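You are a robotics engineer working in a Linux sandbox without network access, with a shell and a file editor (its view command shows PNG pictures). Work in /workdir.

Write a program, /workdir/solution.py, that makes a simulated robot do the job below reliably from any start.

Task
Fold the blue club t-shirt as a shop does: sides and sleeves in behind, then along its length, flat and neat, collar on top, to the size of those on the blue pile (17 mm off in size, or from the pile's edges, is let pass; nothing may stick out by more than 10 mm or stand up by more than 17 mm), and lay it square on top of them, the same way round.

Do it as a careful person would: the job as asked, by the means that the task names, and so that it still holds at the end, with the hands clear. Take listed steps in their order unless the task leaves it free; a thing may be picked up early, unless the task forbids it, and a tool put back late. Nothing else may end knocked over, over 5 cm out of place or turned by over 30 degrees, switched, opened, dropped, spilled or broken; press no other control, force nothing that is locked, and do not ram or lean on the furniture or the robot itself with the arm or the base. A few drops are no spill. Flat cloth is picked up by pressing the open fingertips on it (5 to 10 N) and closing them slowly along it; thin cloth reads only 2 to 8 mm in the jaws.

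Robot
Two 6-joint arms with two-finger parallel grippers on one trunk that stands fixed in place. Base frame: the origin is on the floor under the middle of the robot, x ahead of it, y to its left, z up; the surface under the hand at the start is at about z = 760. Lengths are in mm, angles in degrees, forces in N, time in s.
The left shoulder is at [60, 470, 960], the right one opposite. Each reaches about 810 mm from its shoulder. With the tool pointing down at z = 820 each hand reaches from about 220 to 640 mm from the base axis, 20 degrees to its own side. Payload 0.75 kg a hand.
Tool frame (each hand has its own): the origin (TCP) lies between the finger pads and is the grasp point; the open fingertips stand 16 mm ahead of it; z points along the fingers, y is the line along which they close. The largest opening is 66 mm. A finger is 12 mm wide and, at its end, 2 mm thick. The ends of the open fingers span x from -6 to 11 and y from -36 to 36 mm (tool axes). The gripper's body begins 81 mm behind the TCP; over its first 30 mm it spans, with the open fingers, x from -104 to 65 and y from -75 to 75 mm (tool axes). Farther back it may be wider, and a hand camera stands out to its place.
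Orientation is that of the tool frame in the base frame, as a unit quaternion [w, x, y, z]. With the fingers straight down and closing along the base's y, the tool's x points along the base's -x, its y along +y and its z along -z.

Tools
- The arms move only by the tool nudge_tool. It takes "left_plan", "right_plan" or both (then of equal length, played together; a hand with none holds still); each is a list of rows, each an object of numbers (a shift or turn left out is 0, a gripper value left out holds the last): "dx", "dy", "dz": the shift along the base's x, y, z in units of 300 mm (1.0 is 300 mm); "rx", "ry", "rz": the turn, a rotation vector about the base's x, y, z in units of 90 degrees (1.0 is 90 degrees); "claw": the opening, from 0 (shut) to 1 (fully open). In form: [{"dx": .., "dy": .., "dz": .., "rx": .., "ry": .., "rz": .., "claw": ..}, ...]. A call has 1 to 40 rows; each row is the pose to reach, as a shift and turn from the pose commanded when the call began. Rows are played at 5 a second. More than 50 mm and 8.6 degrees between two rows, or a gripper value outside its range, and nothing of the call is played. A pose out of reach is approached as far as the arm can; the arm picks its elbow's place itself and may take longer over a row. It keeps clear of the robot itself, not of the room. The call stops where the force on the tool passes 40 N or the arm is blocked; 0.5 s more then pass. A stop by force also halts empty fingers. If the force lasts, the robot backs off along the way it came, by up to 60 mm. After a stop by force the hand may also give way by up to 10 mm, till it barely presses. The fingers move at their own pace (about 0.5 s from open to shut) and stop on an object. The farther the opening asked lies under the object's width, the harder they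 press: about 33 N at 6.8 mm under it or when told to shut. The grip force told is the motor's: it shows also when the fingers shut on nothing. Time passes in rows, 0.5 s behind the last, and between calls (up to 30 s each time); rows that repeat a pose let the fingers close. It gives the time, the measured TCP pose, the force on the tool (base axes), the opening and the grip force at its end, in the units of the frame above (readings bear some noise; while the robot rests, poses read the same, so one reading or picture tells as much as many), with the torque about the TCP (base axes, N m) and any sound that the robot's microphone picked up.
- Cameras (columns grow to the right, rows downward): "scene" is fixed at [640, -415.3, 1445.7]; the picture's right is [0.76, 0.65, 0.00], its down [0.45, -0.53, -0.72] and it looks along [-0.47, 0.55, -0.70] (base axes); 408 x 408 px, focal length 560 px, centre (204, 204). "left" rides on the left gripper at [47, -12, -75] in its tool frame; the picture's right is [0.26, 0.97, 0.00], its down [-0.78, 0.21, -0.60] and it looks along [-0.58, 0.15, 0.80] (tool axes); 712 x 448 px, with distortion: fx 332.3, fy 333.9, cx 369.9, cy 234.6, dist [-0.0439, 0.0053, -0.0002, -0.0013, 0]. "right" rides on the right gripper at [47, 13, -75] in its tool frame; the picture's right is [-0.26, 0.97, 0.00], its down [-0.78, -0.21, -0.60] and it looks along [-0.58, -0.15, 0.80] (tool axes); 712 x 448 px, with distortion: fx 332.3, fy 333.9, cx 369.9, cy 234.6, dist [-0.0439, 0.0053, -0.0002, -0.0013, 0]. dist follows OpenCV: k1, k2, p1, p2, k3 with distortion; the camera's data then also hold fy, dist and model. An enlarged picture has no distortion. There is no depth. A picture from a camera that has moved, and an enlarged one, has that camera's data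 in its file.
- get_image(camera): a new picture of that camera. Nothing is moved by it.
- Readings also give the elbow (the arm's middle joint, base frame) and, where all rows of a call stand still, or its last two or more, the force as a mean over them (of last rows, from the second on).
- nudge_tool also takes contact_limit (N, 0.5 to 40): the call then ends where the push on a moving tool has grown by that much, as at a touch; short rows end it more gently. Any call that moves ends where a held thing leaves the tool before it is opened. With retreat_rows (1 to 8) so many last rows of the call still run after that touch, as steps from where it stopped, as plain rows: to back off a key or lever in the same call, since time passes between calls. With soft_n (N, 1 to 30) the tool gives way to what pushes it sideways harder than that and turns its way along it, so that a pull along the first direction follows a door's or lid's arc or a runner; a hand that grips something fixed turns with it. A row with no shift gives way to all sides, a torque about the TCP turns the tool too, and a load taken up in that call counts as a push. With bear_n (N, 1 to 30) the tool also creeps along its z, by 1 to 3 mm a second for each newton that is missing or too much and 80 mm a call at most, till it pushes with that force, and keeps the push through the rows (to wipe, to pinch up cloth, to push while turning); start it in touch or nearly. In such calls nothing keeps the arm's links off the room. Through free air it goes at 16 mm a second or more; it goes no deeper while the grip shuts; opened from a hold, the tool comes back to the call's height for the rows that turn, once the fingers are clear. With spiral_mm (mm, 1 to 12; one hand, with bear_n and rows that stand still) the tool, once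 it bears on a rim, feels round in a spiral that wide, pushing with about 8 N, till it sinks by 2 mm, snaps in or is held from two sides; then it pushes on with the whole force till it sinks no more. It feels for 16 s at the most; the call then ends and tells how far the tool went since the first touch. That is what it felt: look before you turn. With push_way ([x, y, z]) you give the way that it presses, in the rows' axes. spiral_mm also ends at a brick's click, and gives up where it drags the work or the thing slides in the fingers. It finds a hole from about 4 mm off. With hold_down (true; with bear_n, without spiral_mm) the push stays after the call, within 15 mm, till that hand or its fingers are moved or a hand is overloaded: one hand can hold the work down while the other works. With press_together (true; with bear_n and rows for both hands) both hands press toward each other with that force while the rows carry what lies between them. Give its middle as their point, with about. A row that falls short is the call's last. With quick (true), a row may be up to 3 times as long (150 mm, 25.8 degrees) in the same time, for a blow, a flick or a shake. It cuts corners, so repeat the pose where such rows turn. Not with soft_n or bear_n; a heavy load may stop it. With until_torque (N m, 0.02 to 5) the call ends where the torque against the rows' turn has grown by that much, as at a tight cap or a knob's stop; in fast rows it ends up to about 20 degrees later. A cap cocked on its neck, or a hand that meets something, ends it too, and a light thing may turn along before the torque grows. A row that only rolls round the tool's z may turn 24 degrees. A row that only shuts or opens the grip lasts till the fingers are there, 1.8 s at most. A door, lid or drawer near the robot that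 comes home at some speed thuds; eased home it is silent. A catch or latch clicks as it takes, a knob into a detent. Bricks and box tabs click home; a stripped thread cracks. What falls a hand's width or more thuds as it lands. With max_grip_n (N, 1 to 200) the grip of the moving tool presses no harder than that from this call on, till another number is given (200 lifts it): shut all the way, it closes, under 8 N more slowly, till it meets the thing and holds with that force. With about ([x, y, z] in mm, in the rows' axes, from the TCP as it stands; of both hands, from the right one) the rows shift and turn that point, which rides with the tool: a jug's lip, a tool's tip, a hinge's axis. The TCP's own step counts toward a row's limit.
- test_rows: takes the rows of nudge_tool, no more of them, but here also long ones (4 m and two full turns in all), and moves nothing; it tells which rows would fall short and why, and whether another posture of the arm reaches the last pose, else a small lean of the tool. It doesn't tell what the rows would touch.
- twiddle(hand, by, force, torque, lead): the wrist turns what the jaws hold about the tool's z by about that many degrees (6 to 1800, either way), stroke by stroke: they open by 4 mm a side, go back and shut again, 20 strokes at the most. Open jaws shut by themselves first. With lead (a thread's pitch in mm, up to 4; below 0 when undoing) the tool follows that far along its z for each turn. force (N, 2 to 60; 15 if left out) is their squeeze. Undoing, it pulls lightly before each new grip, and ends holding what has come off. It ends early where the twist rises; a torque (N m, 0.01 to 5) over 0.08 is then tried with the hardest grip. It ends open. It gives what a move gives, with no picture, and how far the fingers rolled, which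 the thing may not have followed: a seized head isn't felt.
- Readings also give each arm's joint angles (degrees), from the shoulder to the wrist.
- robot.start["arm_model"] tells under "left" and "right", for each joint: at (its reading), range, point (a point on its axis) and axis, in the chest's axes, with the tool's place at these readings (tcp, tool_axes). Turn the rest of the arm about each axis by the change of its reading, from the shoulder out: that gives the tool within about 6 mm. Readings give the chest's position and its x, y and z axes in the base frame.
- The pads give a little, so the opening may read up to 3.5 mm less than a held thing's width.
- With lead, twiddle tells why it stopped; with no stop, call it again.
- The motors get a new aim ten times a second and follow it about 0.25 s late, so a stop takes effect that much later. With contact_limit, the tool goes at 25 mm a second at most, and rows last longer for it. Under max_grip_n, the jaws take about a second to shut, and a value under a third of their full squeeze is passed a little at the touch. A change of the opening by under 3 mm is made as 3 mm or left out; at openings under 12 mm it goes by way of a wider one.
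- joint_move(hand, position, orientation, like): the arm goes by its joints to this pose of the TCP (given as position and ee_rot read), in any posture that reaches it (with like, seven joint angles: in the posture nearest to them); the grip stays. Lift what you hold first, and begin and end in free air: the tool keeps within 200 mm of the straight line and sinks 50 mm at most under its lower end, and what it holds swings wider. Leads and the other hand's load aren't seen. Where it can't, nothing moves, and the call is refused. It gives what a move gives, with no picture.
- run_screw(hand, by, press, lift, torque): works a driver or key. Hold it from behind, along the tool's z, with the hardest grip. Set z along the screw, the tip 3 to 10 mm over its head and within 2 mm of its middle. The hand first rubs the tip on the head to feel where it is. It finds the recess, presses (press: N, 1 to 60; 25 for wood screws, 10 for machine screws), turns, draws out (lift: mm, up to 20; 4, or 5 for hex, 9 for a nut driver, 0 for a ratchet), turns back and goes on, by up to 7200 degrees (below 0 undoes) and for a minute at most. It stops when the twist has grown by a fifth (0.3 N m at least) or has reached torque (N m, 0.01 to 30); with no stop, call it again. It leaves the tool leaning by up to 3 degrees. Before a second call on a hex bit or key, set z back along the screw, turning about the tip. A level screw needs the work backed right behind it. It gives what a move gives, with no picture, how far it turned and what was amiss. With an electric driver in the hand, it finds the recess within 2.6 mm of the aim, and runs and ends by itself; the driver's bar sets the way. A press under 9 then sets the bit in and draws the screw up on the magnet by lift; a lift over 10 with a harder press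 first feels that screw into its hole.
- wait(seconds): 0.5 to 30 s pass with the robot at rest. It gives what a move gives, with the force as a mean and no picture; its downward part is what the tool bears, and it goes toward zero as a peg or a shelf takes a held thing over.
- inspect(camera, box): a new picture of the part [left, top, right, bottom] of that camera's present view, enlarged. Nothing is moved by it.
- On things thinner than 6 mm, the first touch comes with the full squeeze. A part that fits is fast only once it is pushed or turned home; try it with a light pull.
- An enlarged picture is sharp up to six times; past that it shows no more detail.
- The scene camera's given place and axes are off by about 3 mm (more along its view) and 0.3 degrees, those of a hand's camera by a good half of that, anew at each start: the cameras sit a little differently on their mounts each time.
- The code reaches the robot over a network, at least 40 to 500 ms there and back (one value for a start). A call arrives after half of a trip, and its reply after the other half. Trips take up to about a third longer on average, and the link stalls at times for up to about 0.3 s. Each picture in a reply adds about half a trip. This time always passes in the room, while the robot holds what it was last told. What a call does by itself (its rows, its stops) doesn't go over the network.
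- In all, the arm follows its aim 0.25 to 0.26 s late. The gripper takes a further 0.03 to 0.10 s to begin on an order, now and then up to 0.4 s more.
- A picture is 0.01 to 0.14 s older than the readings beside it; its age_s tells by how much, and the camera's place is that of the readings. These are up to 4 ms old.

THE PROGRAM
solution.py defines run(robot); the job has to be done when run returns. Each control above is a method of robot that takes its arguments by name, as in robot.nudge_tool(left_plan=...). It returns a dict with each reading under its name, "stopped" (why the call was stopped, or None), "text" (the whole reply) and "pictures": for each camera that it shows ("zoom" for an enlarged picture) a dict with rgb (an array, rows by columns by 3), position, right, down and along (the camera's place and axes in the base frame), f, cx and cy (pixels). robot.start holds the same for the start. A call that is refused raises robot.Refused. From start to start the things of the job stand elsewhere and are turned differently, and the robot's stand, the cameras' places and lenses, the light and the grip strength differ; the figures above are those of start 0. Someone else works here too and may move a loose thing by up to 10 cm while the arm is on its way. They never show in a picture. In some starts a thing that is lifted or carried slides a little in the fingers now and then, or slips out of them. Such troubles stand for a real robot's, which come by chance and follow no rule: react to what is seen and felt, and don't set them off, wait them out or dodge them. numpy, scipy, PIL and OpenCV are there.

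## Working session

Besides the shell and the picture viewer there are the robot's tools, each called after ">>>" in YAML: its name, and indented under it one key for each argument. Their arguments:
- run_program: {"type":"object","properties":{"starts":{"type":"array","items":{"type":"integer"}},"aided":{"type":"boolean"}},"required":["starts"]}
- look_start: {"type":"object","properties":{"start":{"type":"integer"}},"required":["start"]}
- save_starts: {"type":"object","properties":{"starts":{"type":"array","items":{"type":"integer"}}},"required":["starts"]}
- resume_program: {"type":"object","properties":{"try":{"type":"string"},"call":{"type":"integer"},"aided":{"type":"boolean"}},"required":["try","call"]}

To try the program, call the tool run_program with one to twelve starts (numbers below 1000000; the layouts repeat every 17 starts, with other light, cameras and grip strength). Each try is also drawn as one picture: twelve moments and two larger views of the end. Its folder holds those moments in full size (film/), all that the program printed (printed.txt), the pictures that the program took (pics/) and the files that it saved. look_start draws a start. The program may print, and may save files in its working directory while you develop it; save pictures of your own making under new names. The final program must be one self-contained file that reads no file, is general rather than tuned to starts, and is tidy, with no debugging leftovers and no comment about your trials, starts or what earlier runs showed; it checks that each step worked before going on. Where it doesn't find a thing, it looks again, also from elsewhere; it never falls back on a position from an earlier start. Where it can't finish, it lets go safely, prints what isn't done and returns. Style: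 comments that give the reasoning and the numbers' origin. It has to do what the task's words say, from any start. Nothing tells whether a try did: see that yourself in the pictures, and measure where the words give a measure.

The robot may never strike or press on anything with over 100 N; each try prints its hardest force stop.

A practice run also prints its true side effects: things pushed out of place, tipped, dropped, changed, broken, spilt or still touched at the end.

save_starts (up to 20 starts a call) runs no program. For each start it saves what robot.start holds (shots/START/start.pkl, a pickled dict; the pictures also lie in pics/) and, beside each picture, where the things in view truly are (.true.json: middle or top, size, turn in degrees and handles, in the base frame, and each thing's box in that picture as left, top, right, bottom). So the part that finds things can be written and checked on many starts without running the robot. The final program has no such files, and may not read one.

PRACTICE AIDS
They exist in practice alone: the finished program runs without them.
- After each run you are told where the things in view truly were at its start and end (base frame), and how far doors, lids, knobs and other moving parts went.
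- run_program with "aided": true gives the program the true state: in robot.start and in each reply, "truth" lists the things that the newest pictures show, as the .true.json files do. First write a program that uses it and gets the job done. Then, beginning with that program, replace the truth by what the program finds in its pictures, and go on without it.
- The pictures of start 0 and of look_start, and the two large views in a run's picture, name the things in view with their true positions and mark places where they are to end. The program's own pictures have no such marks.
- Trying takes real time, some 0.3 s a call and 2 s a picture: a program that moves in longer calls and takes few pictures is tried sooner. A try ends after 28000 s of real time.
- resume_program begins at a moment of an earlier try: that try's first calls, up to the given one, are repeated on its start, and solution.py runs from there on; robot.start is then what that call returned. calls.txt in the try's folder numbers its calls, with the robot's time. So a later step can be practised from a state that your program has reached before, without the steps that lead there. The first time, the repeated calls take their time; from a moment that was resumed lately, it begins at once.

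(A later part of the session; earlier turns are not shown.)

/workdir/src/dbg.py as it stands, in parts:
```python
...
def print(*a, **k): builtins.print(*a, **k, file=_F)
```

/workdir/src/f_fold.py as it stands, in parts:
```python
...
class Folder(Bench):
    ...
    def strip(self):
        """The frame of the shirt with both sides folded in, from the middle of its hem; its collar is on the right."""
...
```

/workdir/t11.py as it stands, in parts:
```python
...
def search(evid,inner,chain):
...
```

View /workdir/v/a.png

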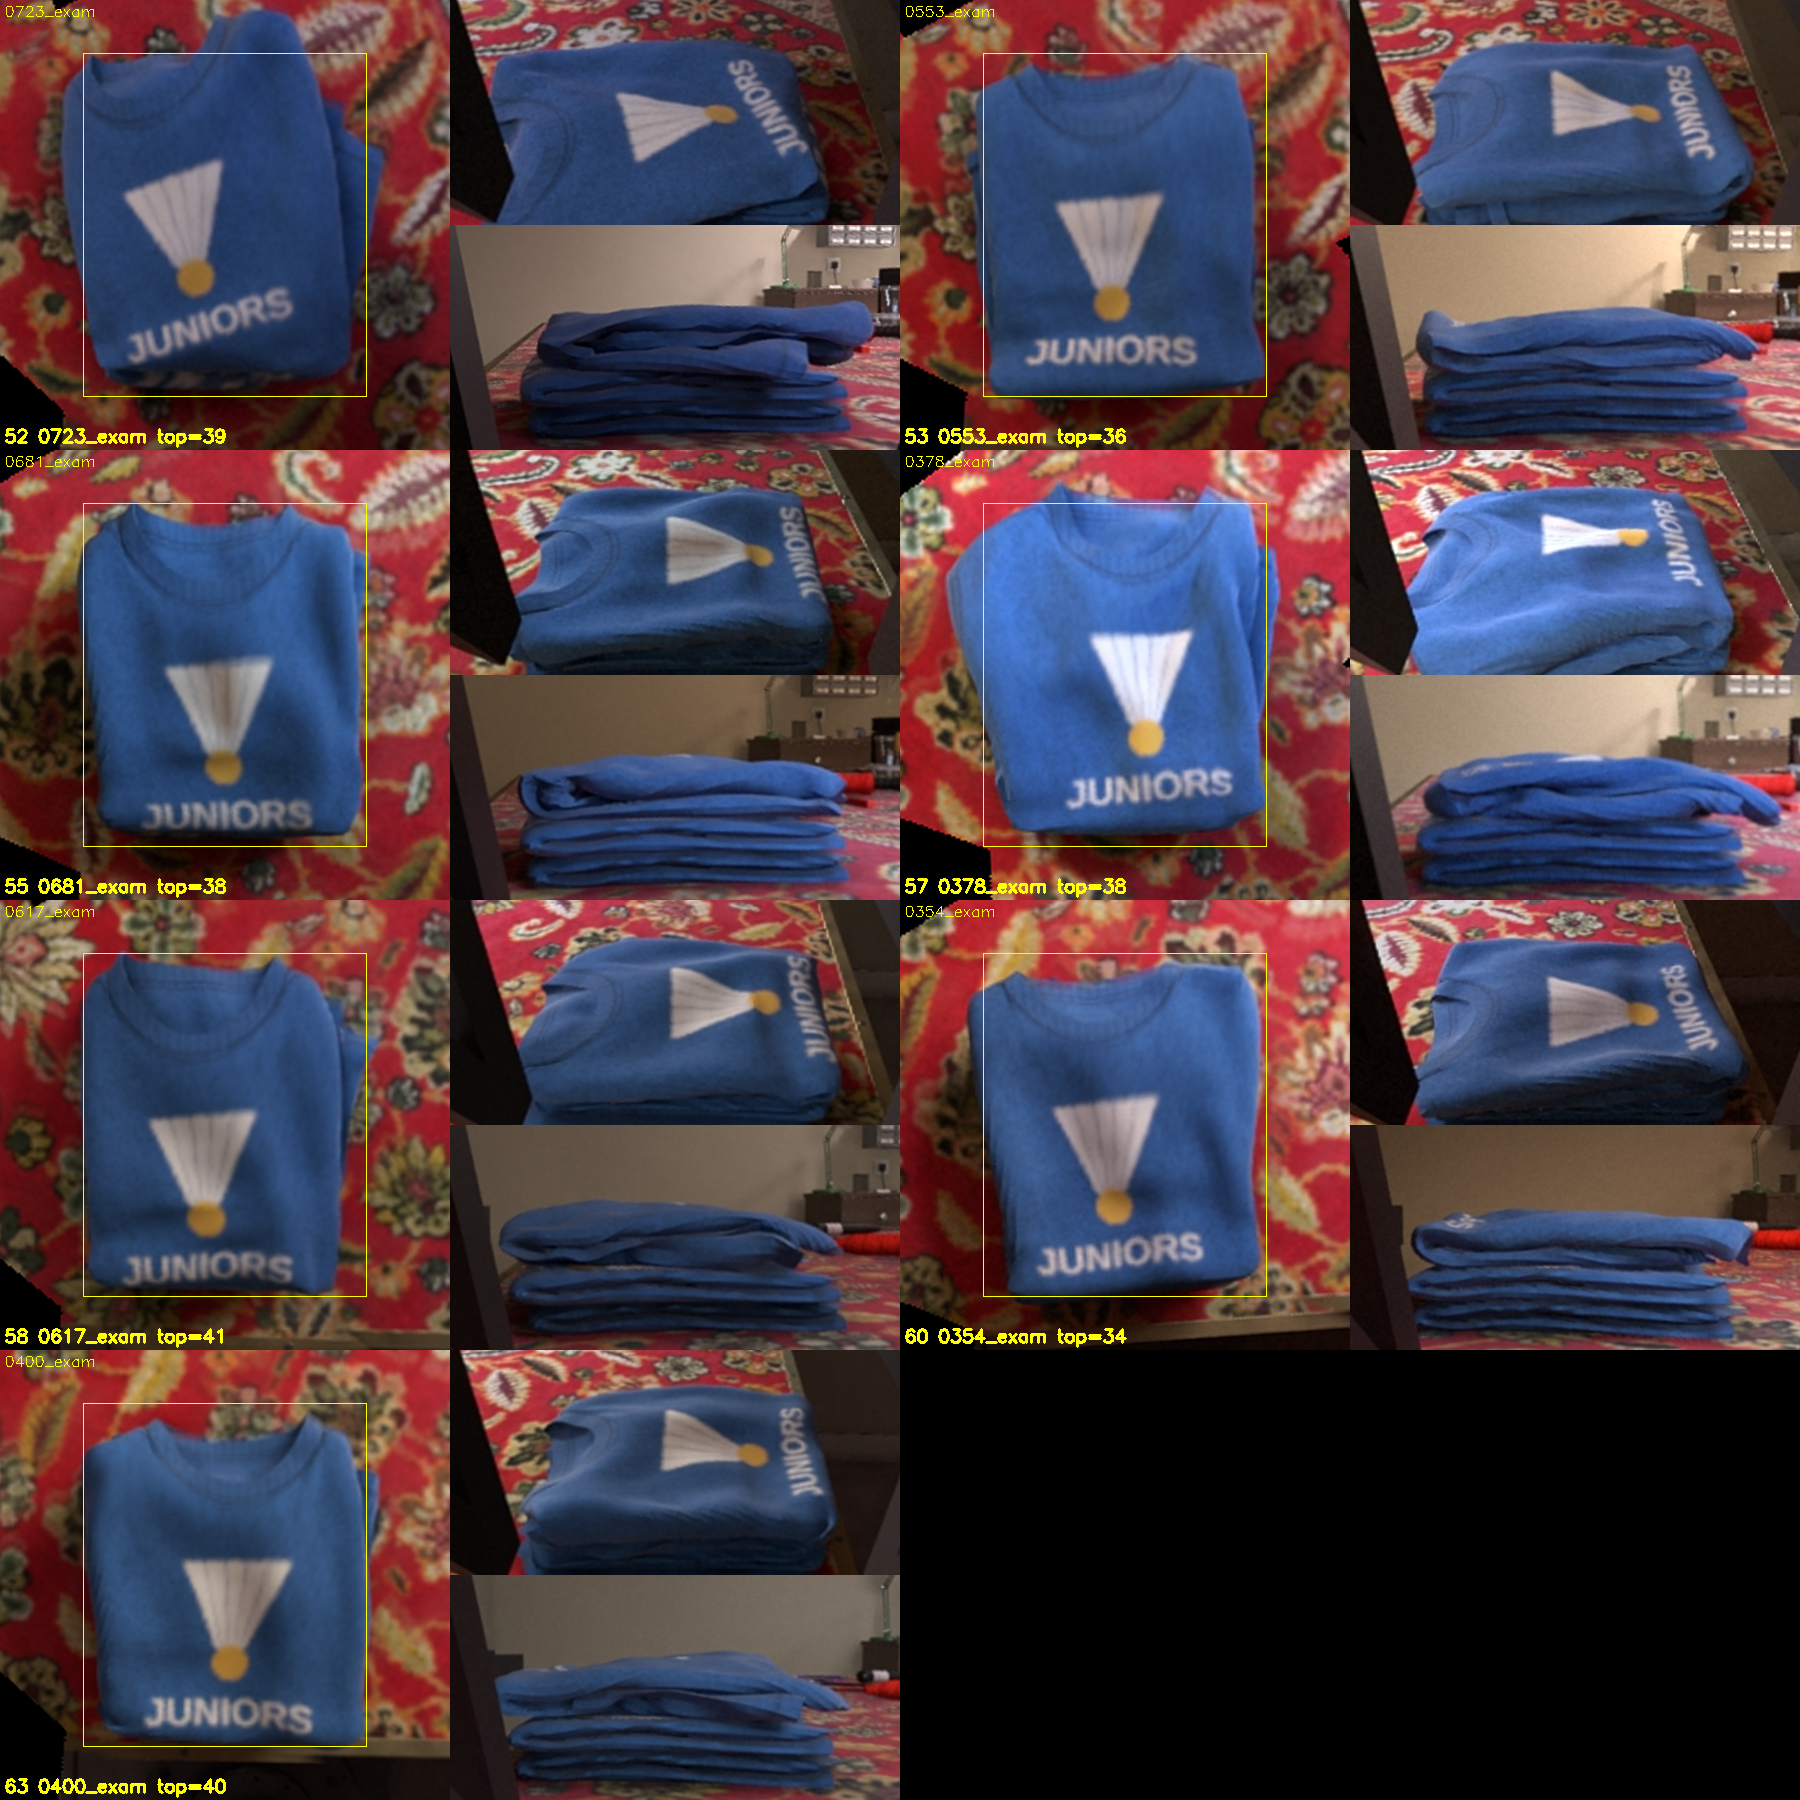

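View /workdir/v/b.png

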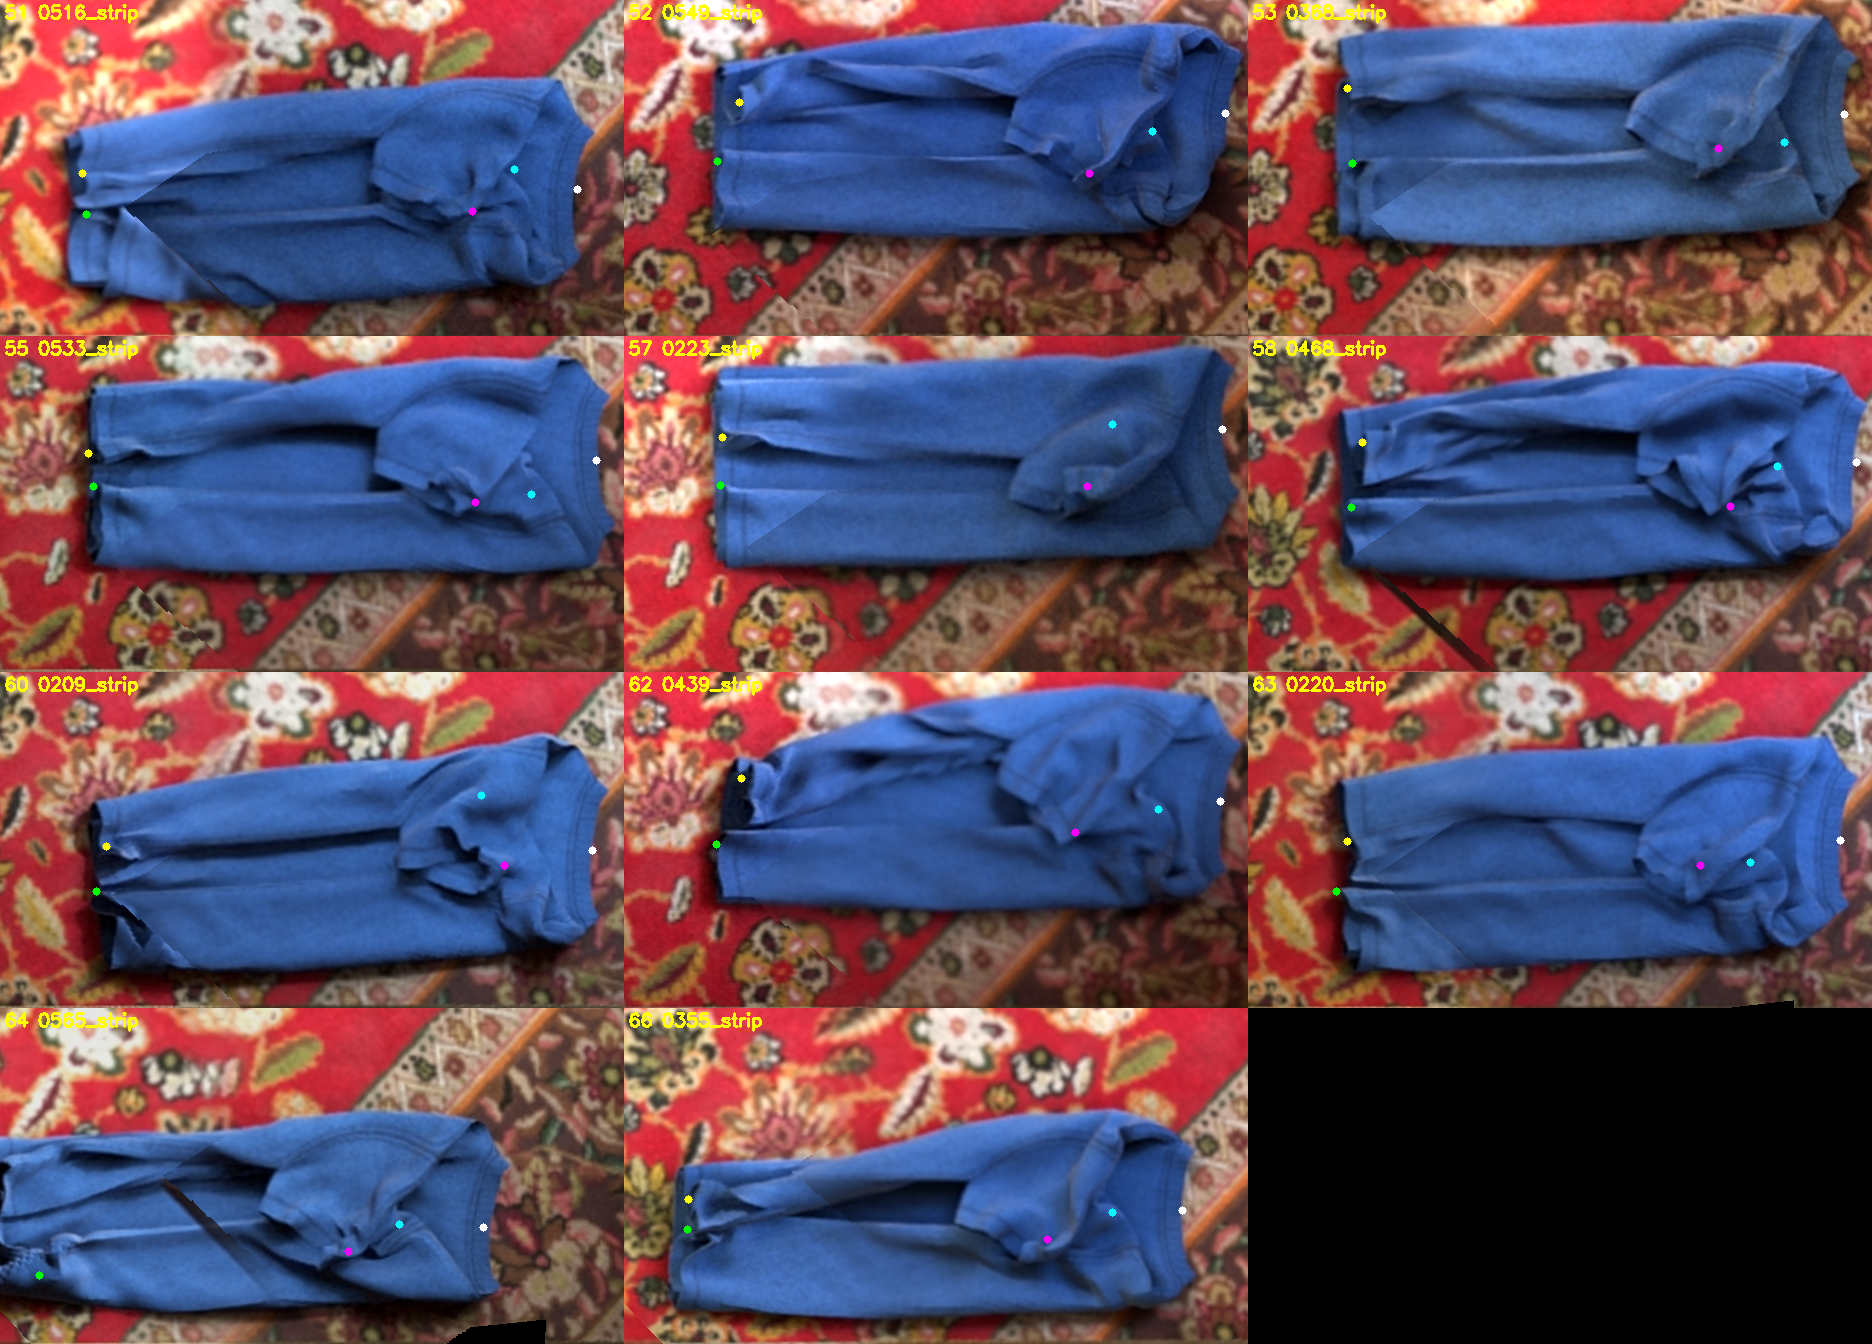

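View /workdir/v/c.png

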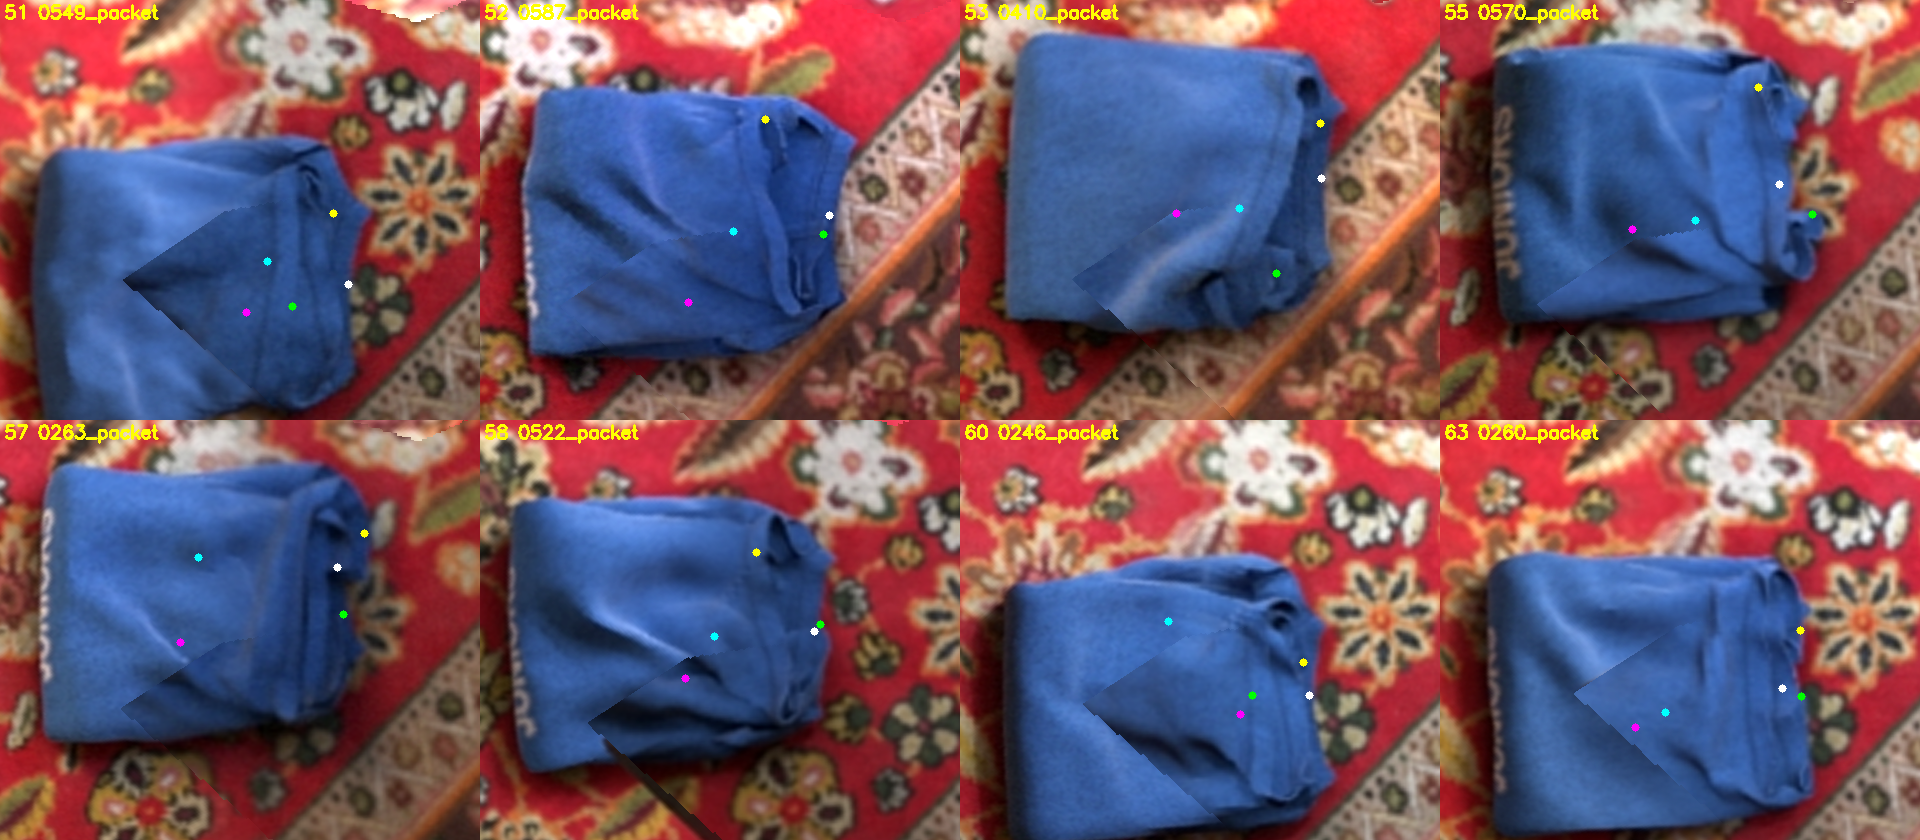

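```bash
cd /workdir && python3 crop.py '*_turn' 056 0 420 -480 60 0.62 6 51 52 53 55 57 58 60 62 63 64 66 67; for k in 51 52 53 55 57 58 60 62 63 64 66 67; do echo "== $k"; grep -E "^DBG (half|side hold)|^[0-9]+_(turn) truth" runs/056_start$k/log.txt | sed -E 's/ truth.*//' | cut -c1-100 | uniq | tr '\n' ';' | sed 's/DBG //g; s/;side hold/\nhold/g'; echo; done
```

```text
== 51
side hold [ 19.1 345.9] [122.8 183.7] [ 12. 364.];0183_turn;half 5.2 False [353.5 -44.7] 281 [52.1 83.6] 15
hold [ 16.3 343.3] [131.9 184.1] [ 12. 364.];0233_turn
hold [ 18.1 342.5] [161.2 183.8] [ 12. 364.];0282_turn;half 5.0 False [398.5 -35.7] 272 [74.7 84.7] 2
hold [ 44.7 344.2] [160.  180.9] [ 12.  351.6];0330_turn
hold [  6.6 342.5] [155.7 180. ] [ 12. 364.];0380_turn;half 3.7 False [423.7 -35.6] 266 [108.   82.1] 8
hold [ 21.5 344.1] [141.6 179.8] [ 12. 364.];0434_turn
hold [ 41.9 344.3] [152.7 182.8] [ 12.  354.3];0484_turn;half 3.3 False [399.2 -16.4] 270 [84.7 77.5] 7;
== 52
side hold [ 41.4 342. ] [116.1 179.2] [ 12.  352.7];0278_turn;half 3.8 False [364.2 -25.9] 281 [ 55.6 100.2] 4
hold [ 13.5 344.4] [117.1 184.9] [ 12. 364.];0360_turn
hold [  3.2 343.2] [147.4 184.3] [ 12. 364.];0414_turn;half 4.4 False [413.1 -35.2] 274 [ 94.1 109.1] 4
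hold [  3.4 342.8] [157.2 179.3] [ 12. 364.];0462_turn
hold [ 11.3 342.5] [155.9 182.6] [ 12. 364.];0514_turn;half 3.9 False [424.4 -35.6] 270 [101.4 101.3] 7;
== 53
side hold [ 51.  345.8] [154.  185.6] [ 12.  346.8];0229_turn
hold [ 11.9 346.8] [ 86.8 179.5] [ 12. 364.];0274_turn
hold [ 12.6 342.7] [151.8 180.1] [ 12. 364.];0330_turn;half 2.5 False [401.2 -32.7] 272 [88.  90.1] 7;
== 55
side hold [119.3 345.7] [202.2 185.9] [ 12.  278.4];0188_turn;half 6.5 False [415.2 -12.2] 272 [117.5  91.5] 40
hold [ 17.1 343.3] [144.1 183.9] [ 12. 364.];0320_turn
hold [ 13.4 344.8] [120.2 182.6] [ 12. 364.];0449_turn
hold [  7.3 345.2] [135.2 178.8] [ 12. 364.];0498_turn;half 4.2 False [420.2 -28.2] 269 [93.6 93. ] 5;
== 57
side hold [ 11.  344.3] [ 88.3 183.9] [ 12. 364.];0191_turn;half 3.2 False [416.2 -34.4] 272 [93.6 98.6] 4;
== 58
side hold [ 76.  344.8] [175.1 183.9] [ 12.  320.8];0294_turn
hold [125.5 341.4] [114.7 183.8] [ 12.  267.9];0349_turn;half 8.3 False [378.2  83.9] 273 [49.7 79. ] 10
hold [ 75.1 342.6] [120.2 181.7] [ 12.  319.5];0395_turn
hold [ 13.8 343.3] [ 94.7 186.2] [ 12. 364.];0437_turn;half 3.3 False [417.3 -35.5] 268 [97.4 84.1] 8;
== 60
side hold [  7.3 346.5] [121.5 183.2] [ 12. 364.];0176_turn;half 3.6 False [380.8 -36.9] 275 [69.4 86.2] 5;
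== 62
side hold [ 48.9 343.7] [148.  181.1] [ 12.  346.9];0208_turn
hold [ 18.4 343.9] [ 91.8 184.6] [ 12. 364.];0254_turn
hold [ 18.8 344. ] [159.2 182.4] [ 12. 364.];0303_turn;half 4.0 False [430.4 -40.9] 264 [106.3  75.9] 7
hold [ 12.2 341.4] [129.3 184.8] [ 12. 364.];0351_turn
hold [ 14.  344.4] [160.7 181.7] [ 12. 364.];0402_turn;half 3.1 False [419.6 -36.6] 266 [95.3 75.4] 9;
== 63
side hold [  8.7 345.1] [102.8 184.9] [ 12. 364.];0186_turn;half 2.6 False [406.7 -35.6] 272 [88.8 87.3] 5;
== 64
side hold [100.5 344.7] [155.6 186.8] [ 12.  296.2];0493_turn
hold [ 96.9 344.4] [158.  187.6] [ 12.  299.6];0538_turn;half 3.0 False [468.6  55.1] 264 [94.5 68.9] 9;
== 66
side hold [ 15.4 344.5] [117.1 190.2] [ 12. 364.];0205_turn;half 2.6 False [421.9   0.5] 275 [61.9 91.5] 5
hold [  4.1 344.3] [133.3 184.5] [ 12. 364.];0257_turn
hold [ 15.  344.1] [157.1 186.3] [ 12. 364.];0313_turn;half 2.5 False [439.8   1.1] 269 [79.9 77.8] 3;
== 67
side hold [ 35.6 342.4] [169.3 177.8] [ 12.  358.8];0427_turn;half 2.7 False [414.5 -36. ] 269 [91.8 81.3] 14
hold [ 21.4 342.6] [144.2 182.8] [ 12. 364.];0476_turn
hold [ 14.6 343.3] [159.1 183.8] [ 12. 364.];0555_turn;half 4.5 False [408.3 -36.9] 272 [83.8 87. ] 4
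hold [ 17.8 342.3] [155.5 183.9] [ 12. 364.];0632_turn;
```

View /workdir/v/m.png

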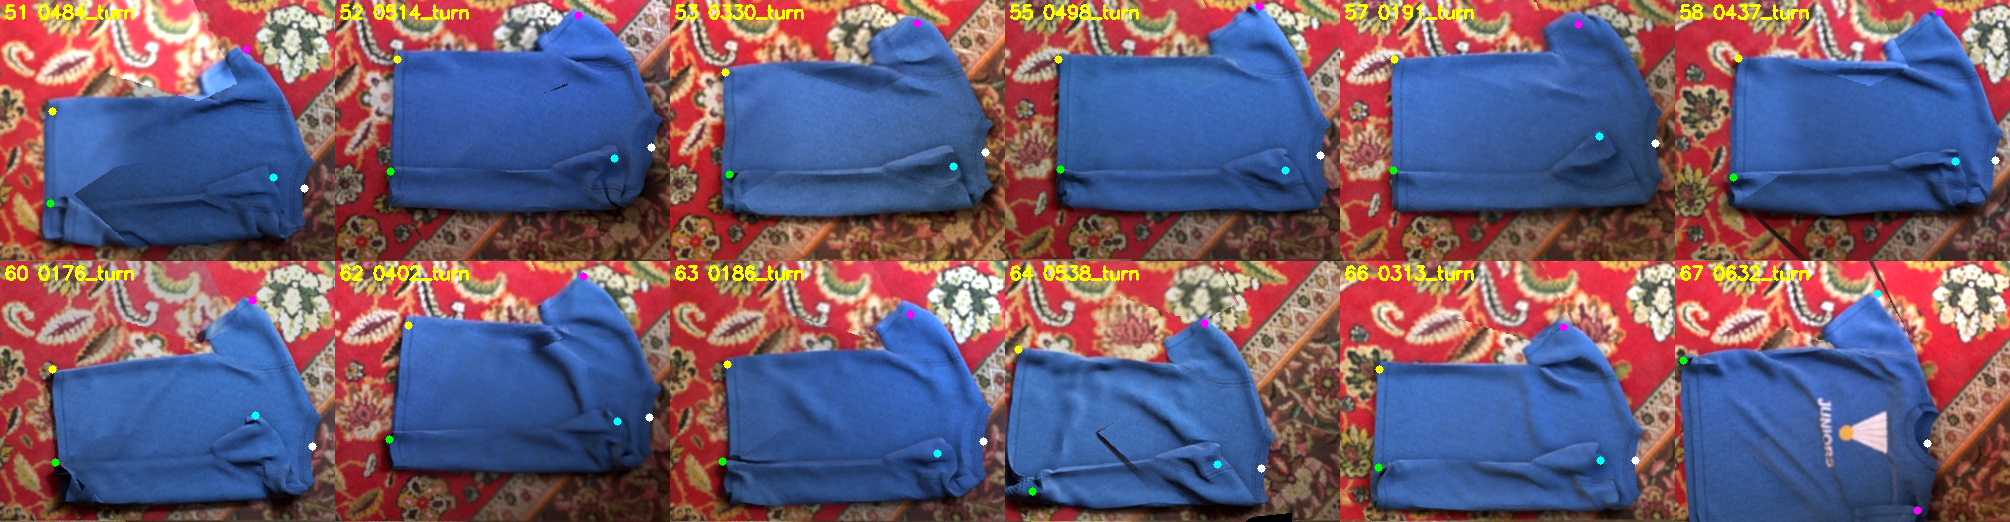

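```bash
cd /workdir && cat > t52.py <<'E'
import re,glob,sys
for d in sorted(glob.glob('runs/042_start*')+glob.glob('runs/050_start*')+glob.glob('runs/056_start*')):
    L=[l for l in open(d+'/log.txt') if not l.startswith('   #')]
    for i,l in enumerate(L):
        if l.startswith('DBG far'):
            p=[x for x in L[:i] if x.startswith('DBG pinch')][-1]; h=[x for x in L[:i] if x.startswith('DBG half')][-1]
            lo=[x for x in L[i:] if x.startswith('DBG lowered')][:1]; s=[x for x in L[i:] if x.startswith('DBG strip')][:1]
            if not s: continue
            f=lambda x:re.sub(r'\s+',' ',re.search(r"'left': \(array\((.*?)\), 'right",x).group(1).replace(')',''))
            print(d[5:],'| half',re.sub(r'\s+',' ',h[9:].replace('False','').strip()),'|',re.sub(r'\s+',' ',l[13:].strip()),'| pin',f(p),'| low',f(lo[0]) if lo else '','| W',re.search(r'widths \[(\S+)\s+(\S+)',s[0]).groups())
E
python3 t52.py
```

```text
042_start0 | half 3.1 [391.8 -1.2] 272 [79.7 81.1] 3 | [ 14.1 306.8] [140.7 242.1] fold [100.3 114.9] | pin [ 0.8, -1.9, 6.3], 3.0, -88, 32 | low [ 3.3, 3.4, -0.2], 2.9, -88, 12 | W ('156.', '167.5')
042_start1 | half 2.9 [371.2 4.1] 276 [82. 94.4] 4 | [ 6.7 322. ] [137.3 225.3] fold [ 98. 101.6] | pin [-1.9, -2.3, 4.2], 3.0, -84, 20 | low [-0.9, 3. , -1.2], 3.0, -84, 4 | W ('168.', '174.5')
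042_start10 | half 2.9 [402.3 5. ] 270 [88.1 84.5] 5 | [ 26.3 299.8] [149.5 234.4] fold [ 91.9 111.5] | pin [ 2.1, -2.1, 6.7], 2.4, -85, 44 | low [ 0.9, 5.1, -3. ], 2.4, -85, 12 | W ('179.5', '187.')
042_start11 | half 2.9 [386. 1.5] 270 [91.7 87.4] 8 | [ 13. 308.3] [145.6 231.5] fold [ 88.3 108.6] | pin [-0.2, -3.2, 6.3], 2.5, -85, 32 | low [1. , 0.5, 0.5], 2.5, -85, 4 | W ('168.', '175.')
042_start13 | half 2.3 [425.9 -2.5] 274 [74.9 87.6] 7 | [ 15.1 303.2] [143.3 239.5] fold [105.1 108.4] | pin [-0.1, -3.5, 6.4], 3.6, -81, 44 | low [-1.9, 0.7, 4. ], 3.6, -81, 24 | W ('158.', '164.5')
042_start14 | half 3.0 [367.6 0.6] 276 [67.5 85. ] 4 | [ 10.3 320.2] [139. 242.1] fold [112.5 111. ] | pin [ 1.1, -2.9, 4.9], 2.7, -84, 20 | low [ 1. , 2.4, -1.5], 2.7, -84, 12 | W ('165.', '168.')
042_start4 | half 3.6 [389.6 -0.3] 271 [97.1 92.4] 2 | [ 5.9 303.2] [144.9 231.6] fold [ 82.9 103.6] | pin [-0.5, -1.9, 5.7], 2.6, -84, 36 | low [-3.7, 0.6, 1.3], 2.5, -85, 4 | W ('166.', '178.')
042_start6 | half 3.5 [386.3 1. ] 269 [95.8 79.8] 4 | [ 25.3 315. ] [151.7 229.3] fold [ 84.2 116.2] | pin [ 1.2, -3.8, 8.4], 2.4, -86, 40 | low [0.7, 3.2, 2.4], 2.4, -87, 8 | W ('161.5', '181.')
042_start8 | half 3.7 [374.8 -0.3] 274 [84.5 96.7] 5 | [ 0.5 323.5] [137.9 224.5] fold [95.5 99.3] | pin [-0.6, 0.2, 5.6], 3.9, -86, 24 | low [-1.9, 1.8, -3.7], 3.9, -86, 4 | W ('166.', '177.')
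050_start34 | half 3.2 [399.1 -23.7] 273 [83.1 92.8] 5 | [ 11.1 302.4] [146. 230.6] fold [ 96.9 103.2] | pin [ 1.2, -2.6, 8. ], 2.9, -82, 40 | low [ 0.9, 3.5, -0.4], 2.9, -82, 16 | W ('146.5', '160.5')
050_start36 | half 3.6 [423.1 -31.5] 268 [93.5 85.9] 5 | [ 22. 287.5] [149.1 241.4] fold [ 86.5 110.1] | pin [ 2.4, -2.8, 9.1], 2.7, -67, 52 | low [0.9, 2.5, 0.4], 2.7, -67, 20 | W ('155.5', '164.5')
050_start37 | half 3.9 [415.2 -35.6] 269 [96.4 85.5] 3 | [ 10.3 315.2] [150.1 231.1] fold [ 83.6 110.5] | pin [ 1.9, -2.1, 9.2], 2.9, -71, 52 | low [3.1, 3.8, 2.6], 2.7, -71, 16 | W ('136.', '141.5')
050_start39 | half 4.3 [384.4 -23.2] 277 [68.6 92.3] 5 | [ 12.1 286. ] [134.6 234.3] fold [111.4 103.7] | pin [0. , 0.2, 4.5], 3.4, -78, 28 | low [-2.8, 1.5, -3.8], 3.4, -78, 20 | W ('158.', '175.5')
050_start41 | half 2.8 [388.8 -33.1] 274 [75.4 87.3] 4 | [ 11.1 300.3] [136.2 235.7] fold [104.6 108.7] | pin [-1. , -5.2, 5.3], 3.6, -46, 32 | low [-0.3, 3.4, -2.9], 3.5, -47, 20 | W ('149.5', '160.5')
050_start41 | half 3.6 [422.9 -29.7] 265 [92.1 70.4] 9 | [ 9.2 295.4] [144.2 236.4] fold [ 87.9 125.6] | pin [ 0.1, -1.2, 6.8], 2.3, -50, 44 | low [-3. , 1.3, 2.2], 2.3, -50, 20 | W ('154.', '160.')
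050_start44 | half 2.8 [407.5 -29.7] 270 [80.9 81.6] 3 | [ 13.3 299.3] [145.2 231. ] fold [ 99.1 114.4] | pin [ 1.4, -3.6, 8.9], 3.0, -80, 48 | low [1.9, 1.9, 1.6], 3.0, -81, 20 | W ('136.', '149.5')
050_start46 | half 2.7 [397.6 -34.3] 273 [79.3 83.6] 6 | [ 13.8 295.2] [137.3 235.4] fold [100.7 112.4] | pin [-1.3, -2.6, 5.6], 2.3, -82, 40 | low [-0.3, 4.5, -3.8], 2.3, -82, 24 | W ('163.5', '172.')
050_start48 | half 4.0 [420.4 -40.7] 266 [99.6 79.2] 6 | [ 14.4 304.4] [134.4 247.8] fold [ 80.4 116.8] | pin [-3.1, -6.5, 7.2], 3.1, -64, 48 | low [ 1.3, 3.1, -0.2], 2.8, -64, 20 | W ('119.', '140.')
050_start49 | half 3.7 [426.5 3.9] 271 [73.4 72.4] 6 | [ 11.2 282. ] [147. 227.3] fold [106.6 123.6] | pin [ 2.7, -1.3, 6. ], 4.2, -79, 44 | low [-0.8, 2.2, -2.9], 4.2, -80, 20 | W ('130.', '149.5')
050_start50 | half 3.1 [417.2 -32.9] 269 [91.6 86.1] 9 | [ 20. 297.9] [146.3 230.9] fold [ 88.4 109.9] | pin [ 0. , -4.2, 8.3], 3.7, -66, 48 | low [ 0.9, 3.2, -0. ], 4.0, -67, 20 | W ('130.5', '144.')
056_start51 | half 3.3 [399.2 -16.4] 270 [84.7 77.5] 7 | [ 21.5 302.2] [144.8 228.2] fold [ 89. 118.5] | pin [ 1.7, -0.1, 7.5], 3.7, -85, 44 | low [-1.9, 3.9, -2.2], 3.7, -85, 16 | W ('140.5', '157.5')
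056_start52 | half 3.9 [424.4 -35.6] 270 [101.4 101.3] 7 | [ 26.8 287.4] [139. 219.] fold [80. 94.7] | pin [-0.5, -2.1, 7.8], 2.3, -50, 44 | low [-6.9, -0.3, 3.5], 2.3, -51, 20 | W ('142.', '153.5')
056_start53 | half 2.5 [401.2 -32.7] 272 [88. 90.1] 7 | [ 22.6 310.5] [143.9 220.3] fold [ 89. 105.9] | pin [-0. , -4.6, 6.2], 2.7, -78, 44 | low [-2.7, 1.1, -0.5], 2.7, -79, 20 | W ('173.', '179.5')
056_start55 | half 4.2 [420.2 -28.2] 269 [93.6 93. ] 5 | [ 17.7 305.1] [150.3 236.4] fold [ 86.4 103. ] | pin [ 1.1, -1.5, 7. ], 2.0, -66, 52 | low [2.5, 2.7, 0.6], 2.0, -67, 20 | W ('152.5', '161.5')
056_start57 | half 3.2 [416.2 -34.4] 272 [93.6 98.6] 4 | [ 19.1 294.9] [147.8 212.3] fold [86.4 97.4] | pin [ 2.3, -1.6, 6.4], 2.6, -73, 48 | low [ 3.5, 4. , -1.7], 2.6, -73, 20 | W ('164.5', '166.')
056_start58 | half 3.3 [417.3 -35.5] 268 [97.4 84.1] 8 | [ 22. 303.8] [144.7 236.3] fold [ 82.6 111.9] | pin [ 1.3, -4. , 8.9], 3.6, -47, 44 | low [0.3, 3. , 0.9], 3.6, -48, 20 | W ('134.5', '149.5')
056_start60 | half 3.6 [380.8 -36.9] 275 [69.4 86.2] 5 | [ 19.7 314.2] [141.5 234.8] fold [ 89. 109.8] | pin [-0.6, -1.6, 5.1], 2.3, -80, 36 | low [-2.5, 2.3, 2.8], 2.3, -80, 16 | W ('143.', '157.')
056_start62 | half 3.1 [419.6 -36.6] 266 [95.3 75.4] 9 | [ 28.5 279. ] [146.9 237.9] fold [ 84.7 120.6] | pin [ 0.3, -2. , 8.1], 3.2, -54, 48 | low [-2.2, 0.4, 4.4], 3.2, -55, 20 | W ('120.', '142.5')
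056_start63 | half 2.6 [406.7 -35.6] 272 [88.8 87.3] 5 | [ 21.6 283. ] [143.7 230.1] fold [ 89. 108.7] | pin [ 2.2, -2.1, 9.1], 2.1, -78, 52 | low [ 7. , 6.1, -1.5], 2.1, -79, 20 | W ('162.', '172.5')
056_start64 | half 3.0 [468.6 55.1] 264 [94.5 68.9] 9 | [ 25.7 286.7] [151.3 233.7] fold [ 85.5 124. ] | pin [ 0.7, -1.9, 10.9], 3.1, -71, 52 | low [0.6, 2.2, 1.7], 2.9, -71, 12 | W ('128.5', '144.5')
056_start66 | half 2.5 [439.8 1.1] 269 [79.9 77.8] 3 | [ 21.7 289.8] [152.6 224.4] fold [ 89. 118.2] | pin [ 0.5, -2.2, 6.6], 3.9, -66, 48 | low [-2.3, 0.7, 2.4], 3.8, -66, 16 | W ('119.5', '132.')
```

```bash
cd /workdir && cat t47.py; cat crop.py
```

```text
exec(open('crop.py').read().split("if __name__")[0])
ims=[]
for r,s in [('050',37),('050',44),('050',48),('050',49),('050',50),('048',22),('050',46),('048',17)]:
    for name in ('turn','strip'):
        st=sorted(glob.glob(f'runs/{r}_start{s}/*_strip.views'))[-1]
        f=st if name=='strip' else [x for x in sorted(glob.glob(f'runs/{r}_start{s}/*_turn.views')) if x<st][-1]
        V,T,e=load(f); c=np.array(corners(T))
        if name=='turn': x1=c[1][0]+30; y1=c[1][1]+40
        im=fine(V[:1],x1-290,x1,y1-210,y1,2.2,8)
        for j,p in enumerate(c): cv2.circle(im,(int((y1-p[1])*2.2),int((x1-p[0])*2.2)),4,[(0,255,0),(0,255,255),(255,0,255),(255,255,0),(255,255,255)][j],-1)
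        cv2.putText(im,f'{s} {name}',(4,18),0,0.6,(0,255,255),2); ims.append(im)
mont(ims,'v/m.png',6,500)
# crop.py NAME RUN x0 x1 y0 y1 scale starts... : fine top views, brightened
exec(open('off.py').read())
def fine(V,x0,x1,y0,y1,k=2.0,h=10):
    X,Y=np.meshgrid(np.arange(x1,x0,-1/k),np.arange(y1,y0,-1/k),indexing='ij'); P=np.dstack([X,Y,X*0+TABLE_Z+h]).astype(np.float32)
    tot=0; W=0
    for v in V:
        uv=np.ascontiguousarray(v.project(P),np.float32); c=cv2.remap(v.rgb,uv,None,cv2.INTER_CUBIC); s=cv2.remap(v.clear*255,uv,None,cv2.INTER_LINEAR)>250
        w=s/np.linalg.norm(P-v.place,axis=2)**40*1e100; tot=tot+c*w[...,None]; W=W+w
    im=tot/(W[...,None]+1e-300); b=im[...,2]>1.5*im[...,0]
    g=190/np.percentile(im[...,2][b],90) if b.sum()>100 else 1
    return np.ascontiguousarray(np.clip(im*g,0,255).astype(np.uint8)[...,::-1])
if __name__=='__main__':
    name,run=sys.argv[1:3]; dx0,dx1,y0,y1,k,cols=map(float,sys.argv[3:9]); ims=[]
    for s in sys.argv[9:]:
        s,_,tt=s.partition('@'); fs=sorted(glob.glob(f'runs/{run}_start{s}/{"*"+tt if tt else ""}{name}.views'))
        if not fs: continue
        V,T,e=load(fs[-1]); x1=e['edge']+dx1; im=fine(V,e['edge']+dx0,x1,y0,y1,k)
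        if T:
          for j,p in enumerate(corners(T)): cv2.circle(im,(int((y1-p[1])*k),int((x1-p[0])*k)),4,[(0,255,0),(0,255,255),(255,0,255),(255,255,0),(255,255,255)][j],-1)
        cv2.putText(im,f'{s} {os.path.basename(fs[-1])[:-6]}',(4,18),0,0.6,(0,255,255),2); ims.append(im)
    mont(ims,'v/m.png',int(cols),ims[0].shape[0])
```

```bash
cd /workdir && sed -i "s/for r,s in \[.*\]:/for r,s in [('056',k) for k in (62,66,58,52,51,64,57,53,63)]:/" t47.py && python3 t47.py
```

```text
(no output)
```

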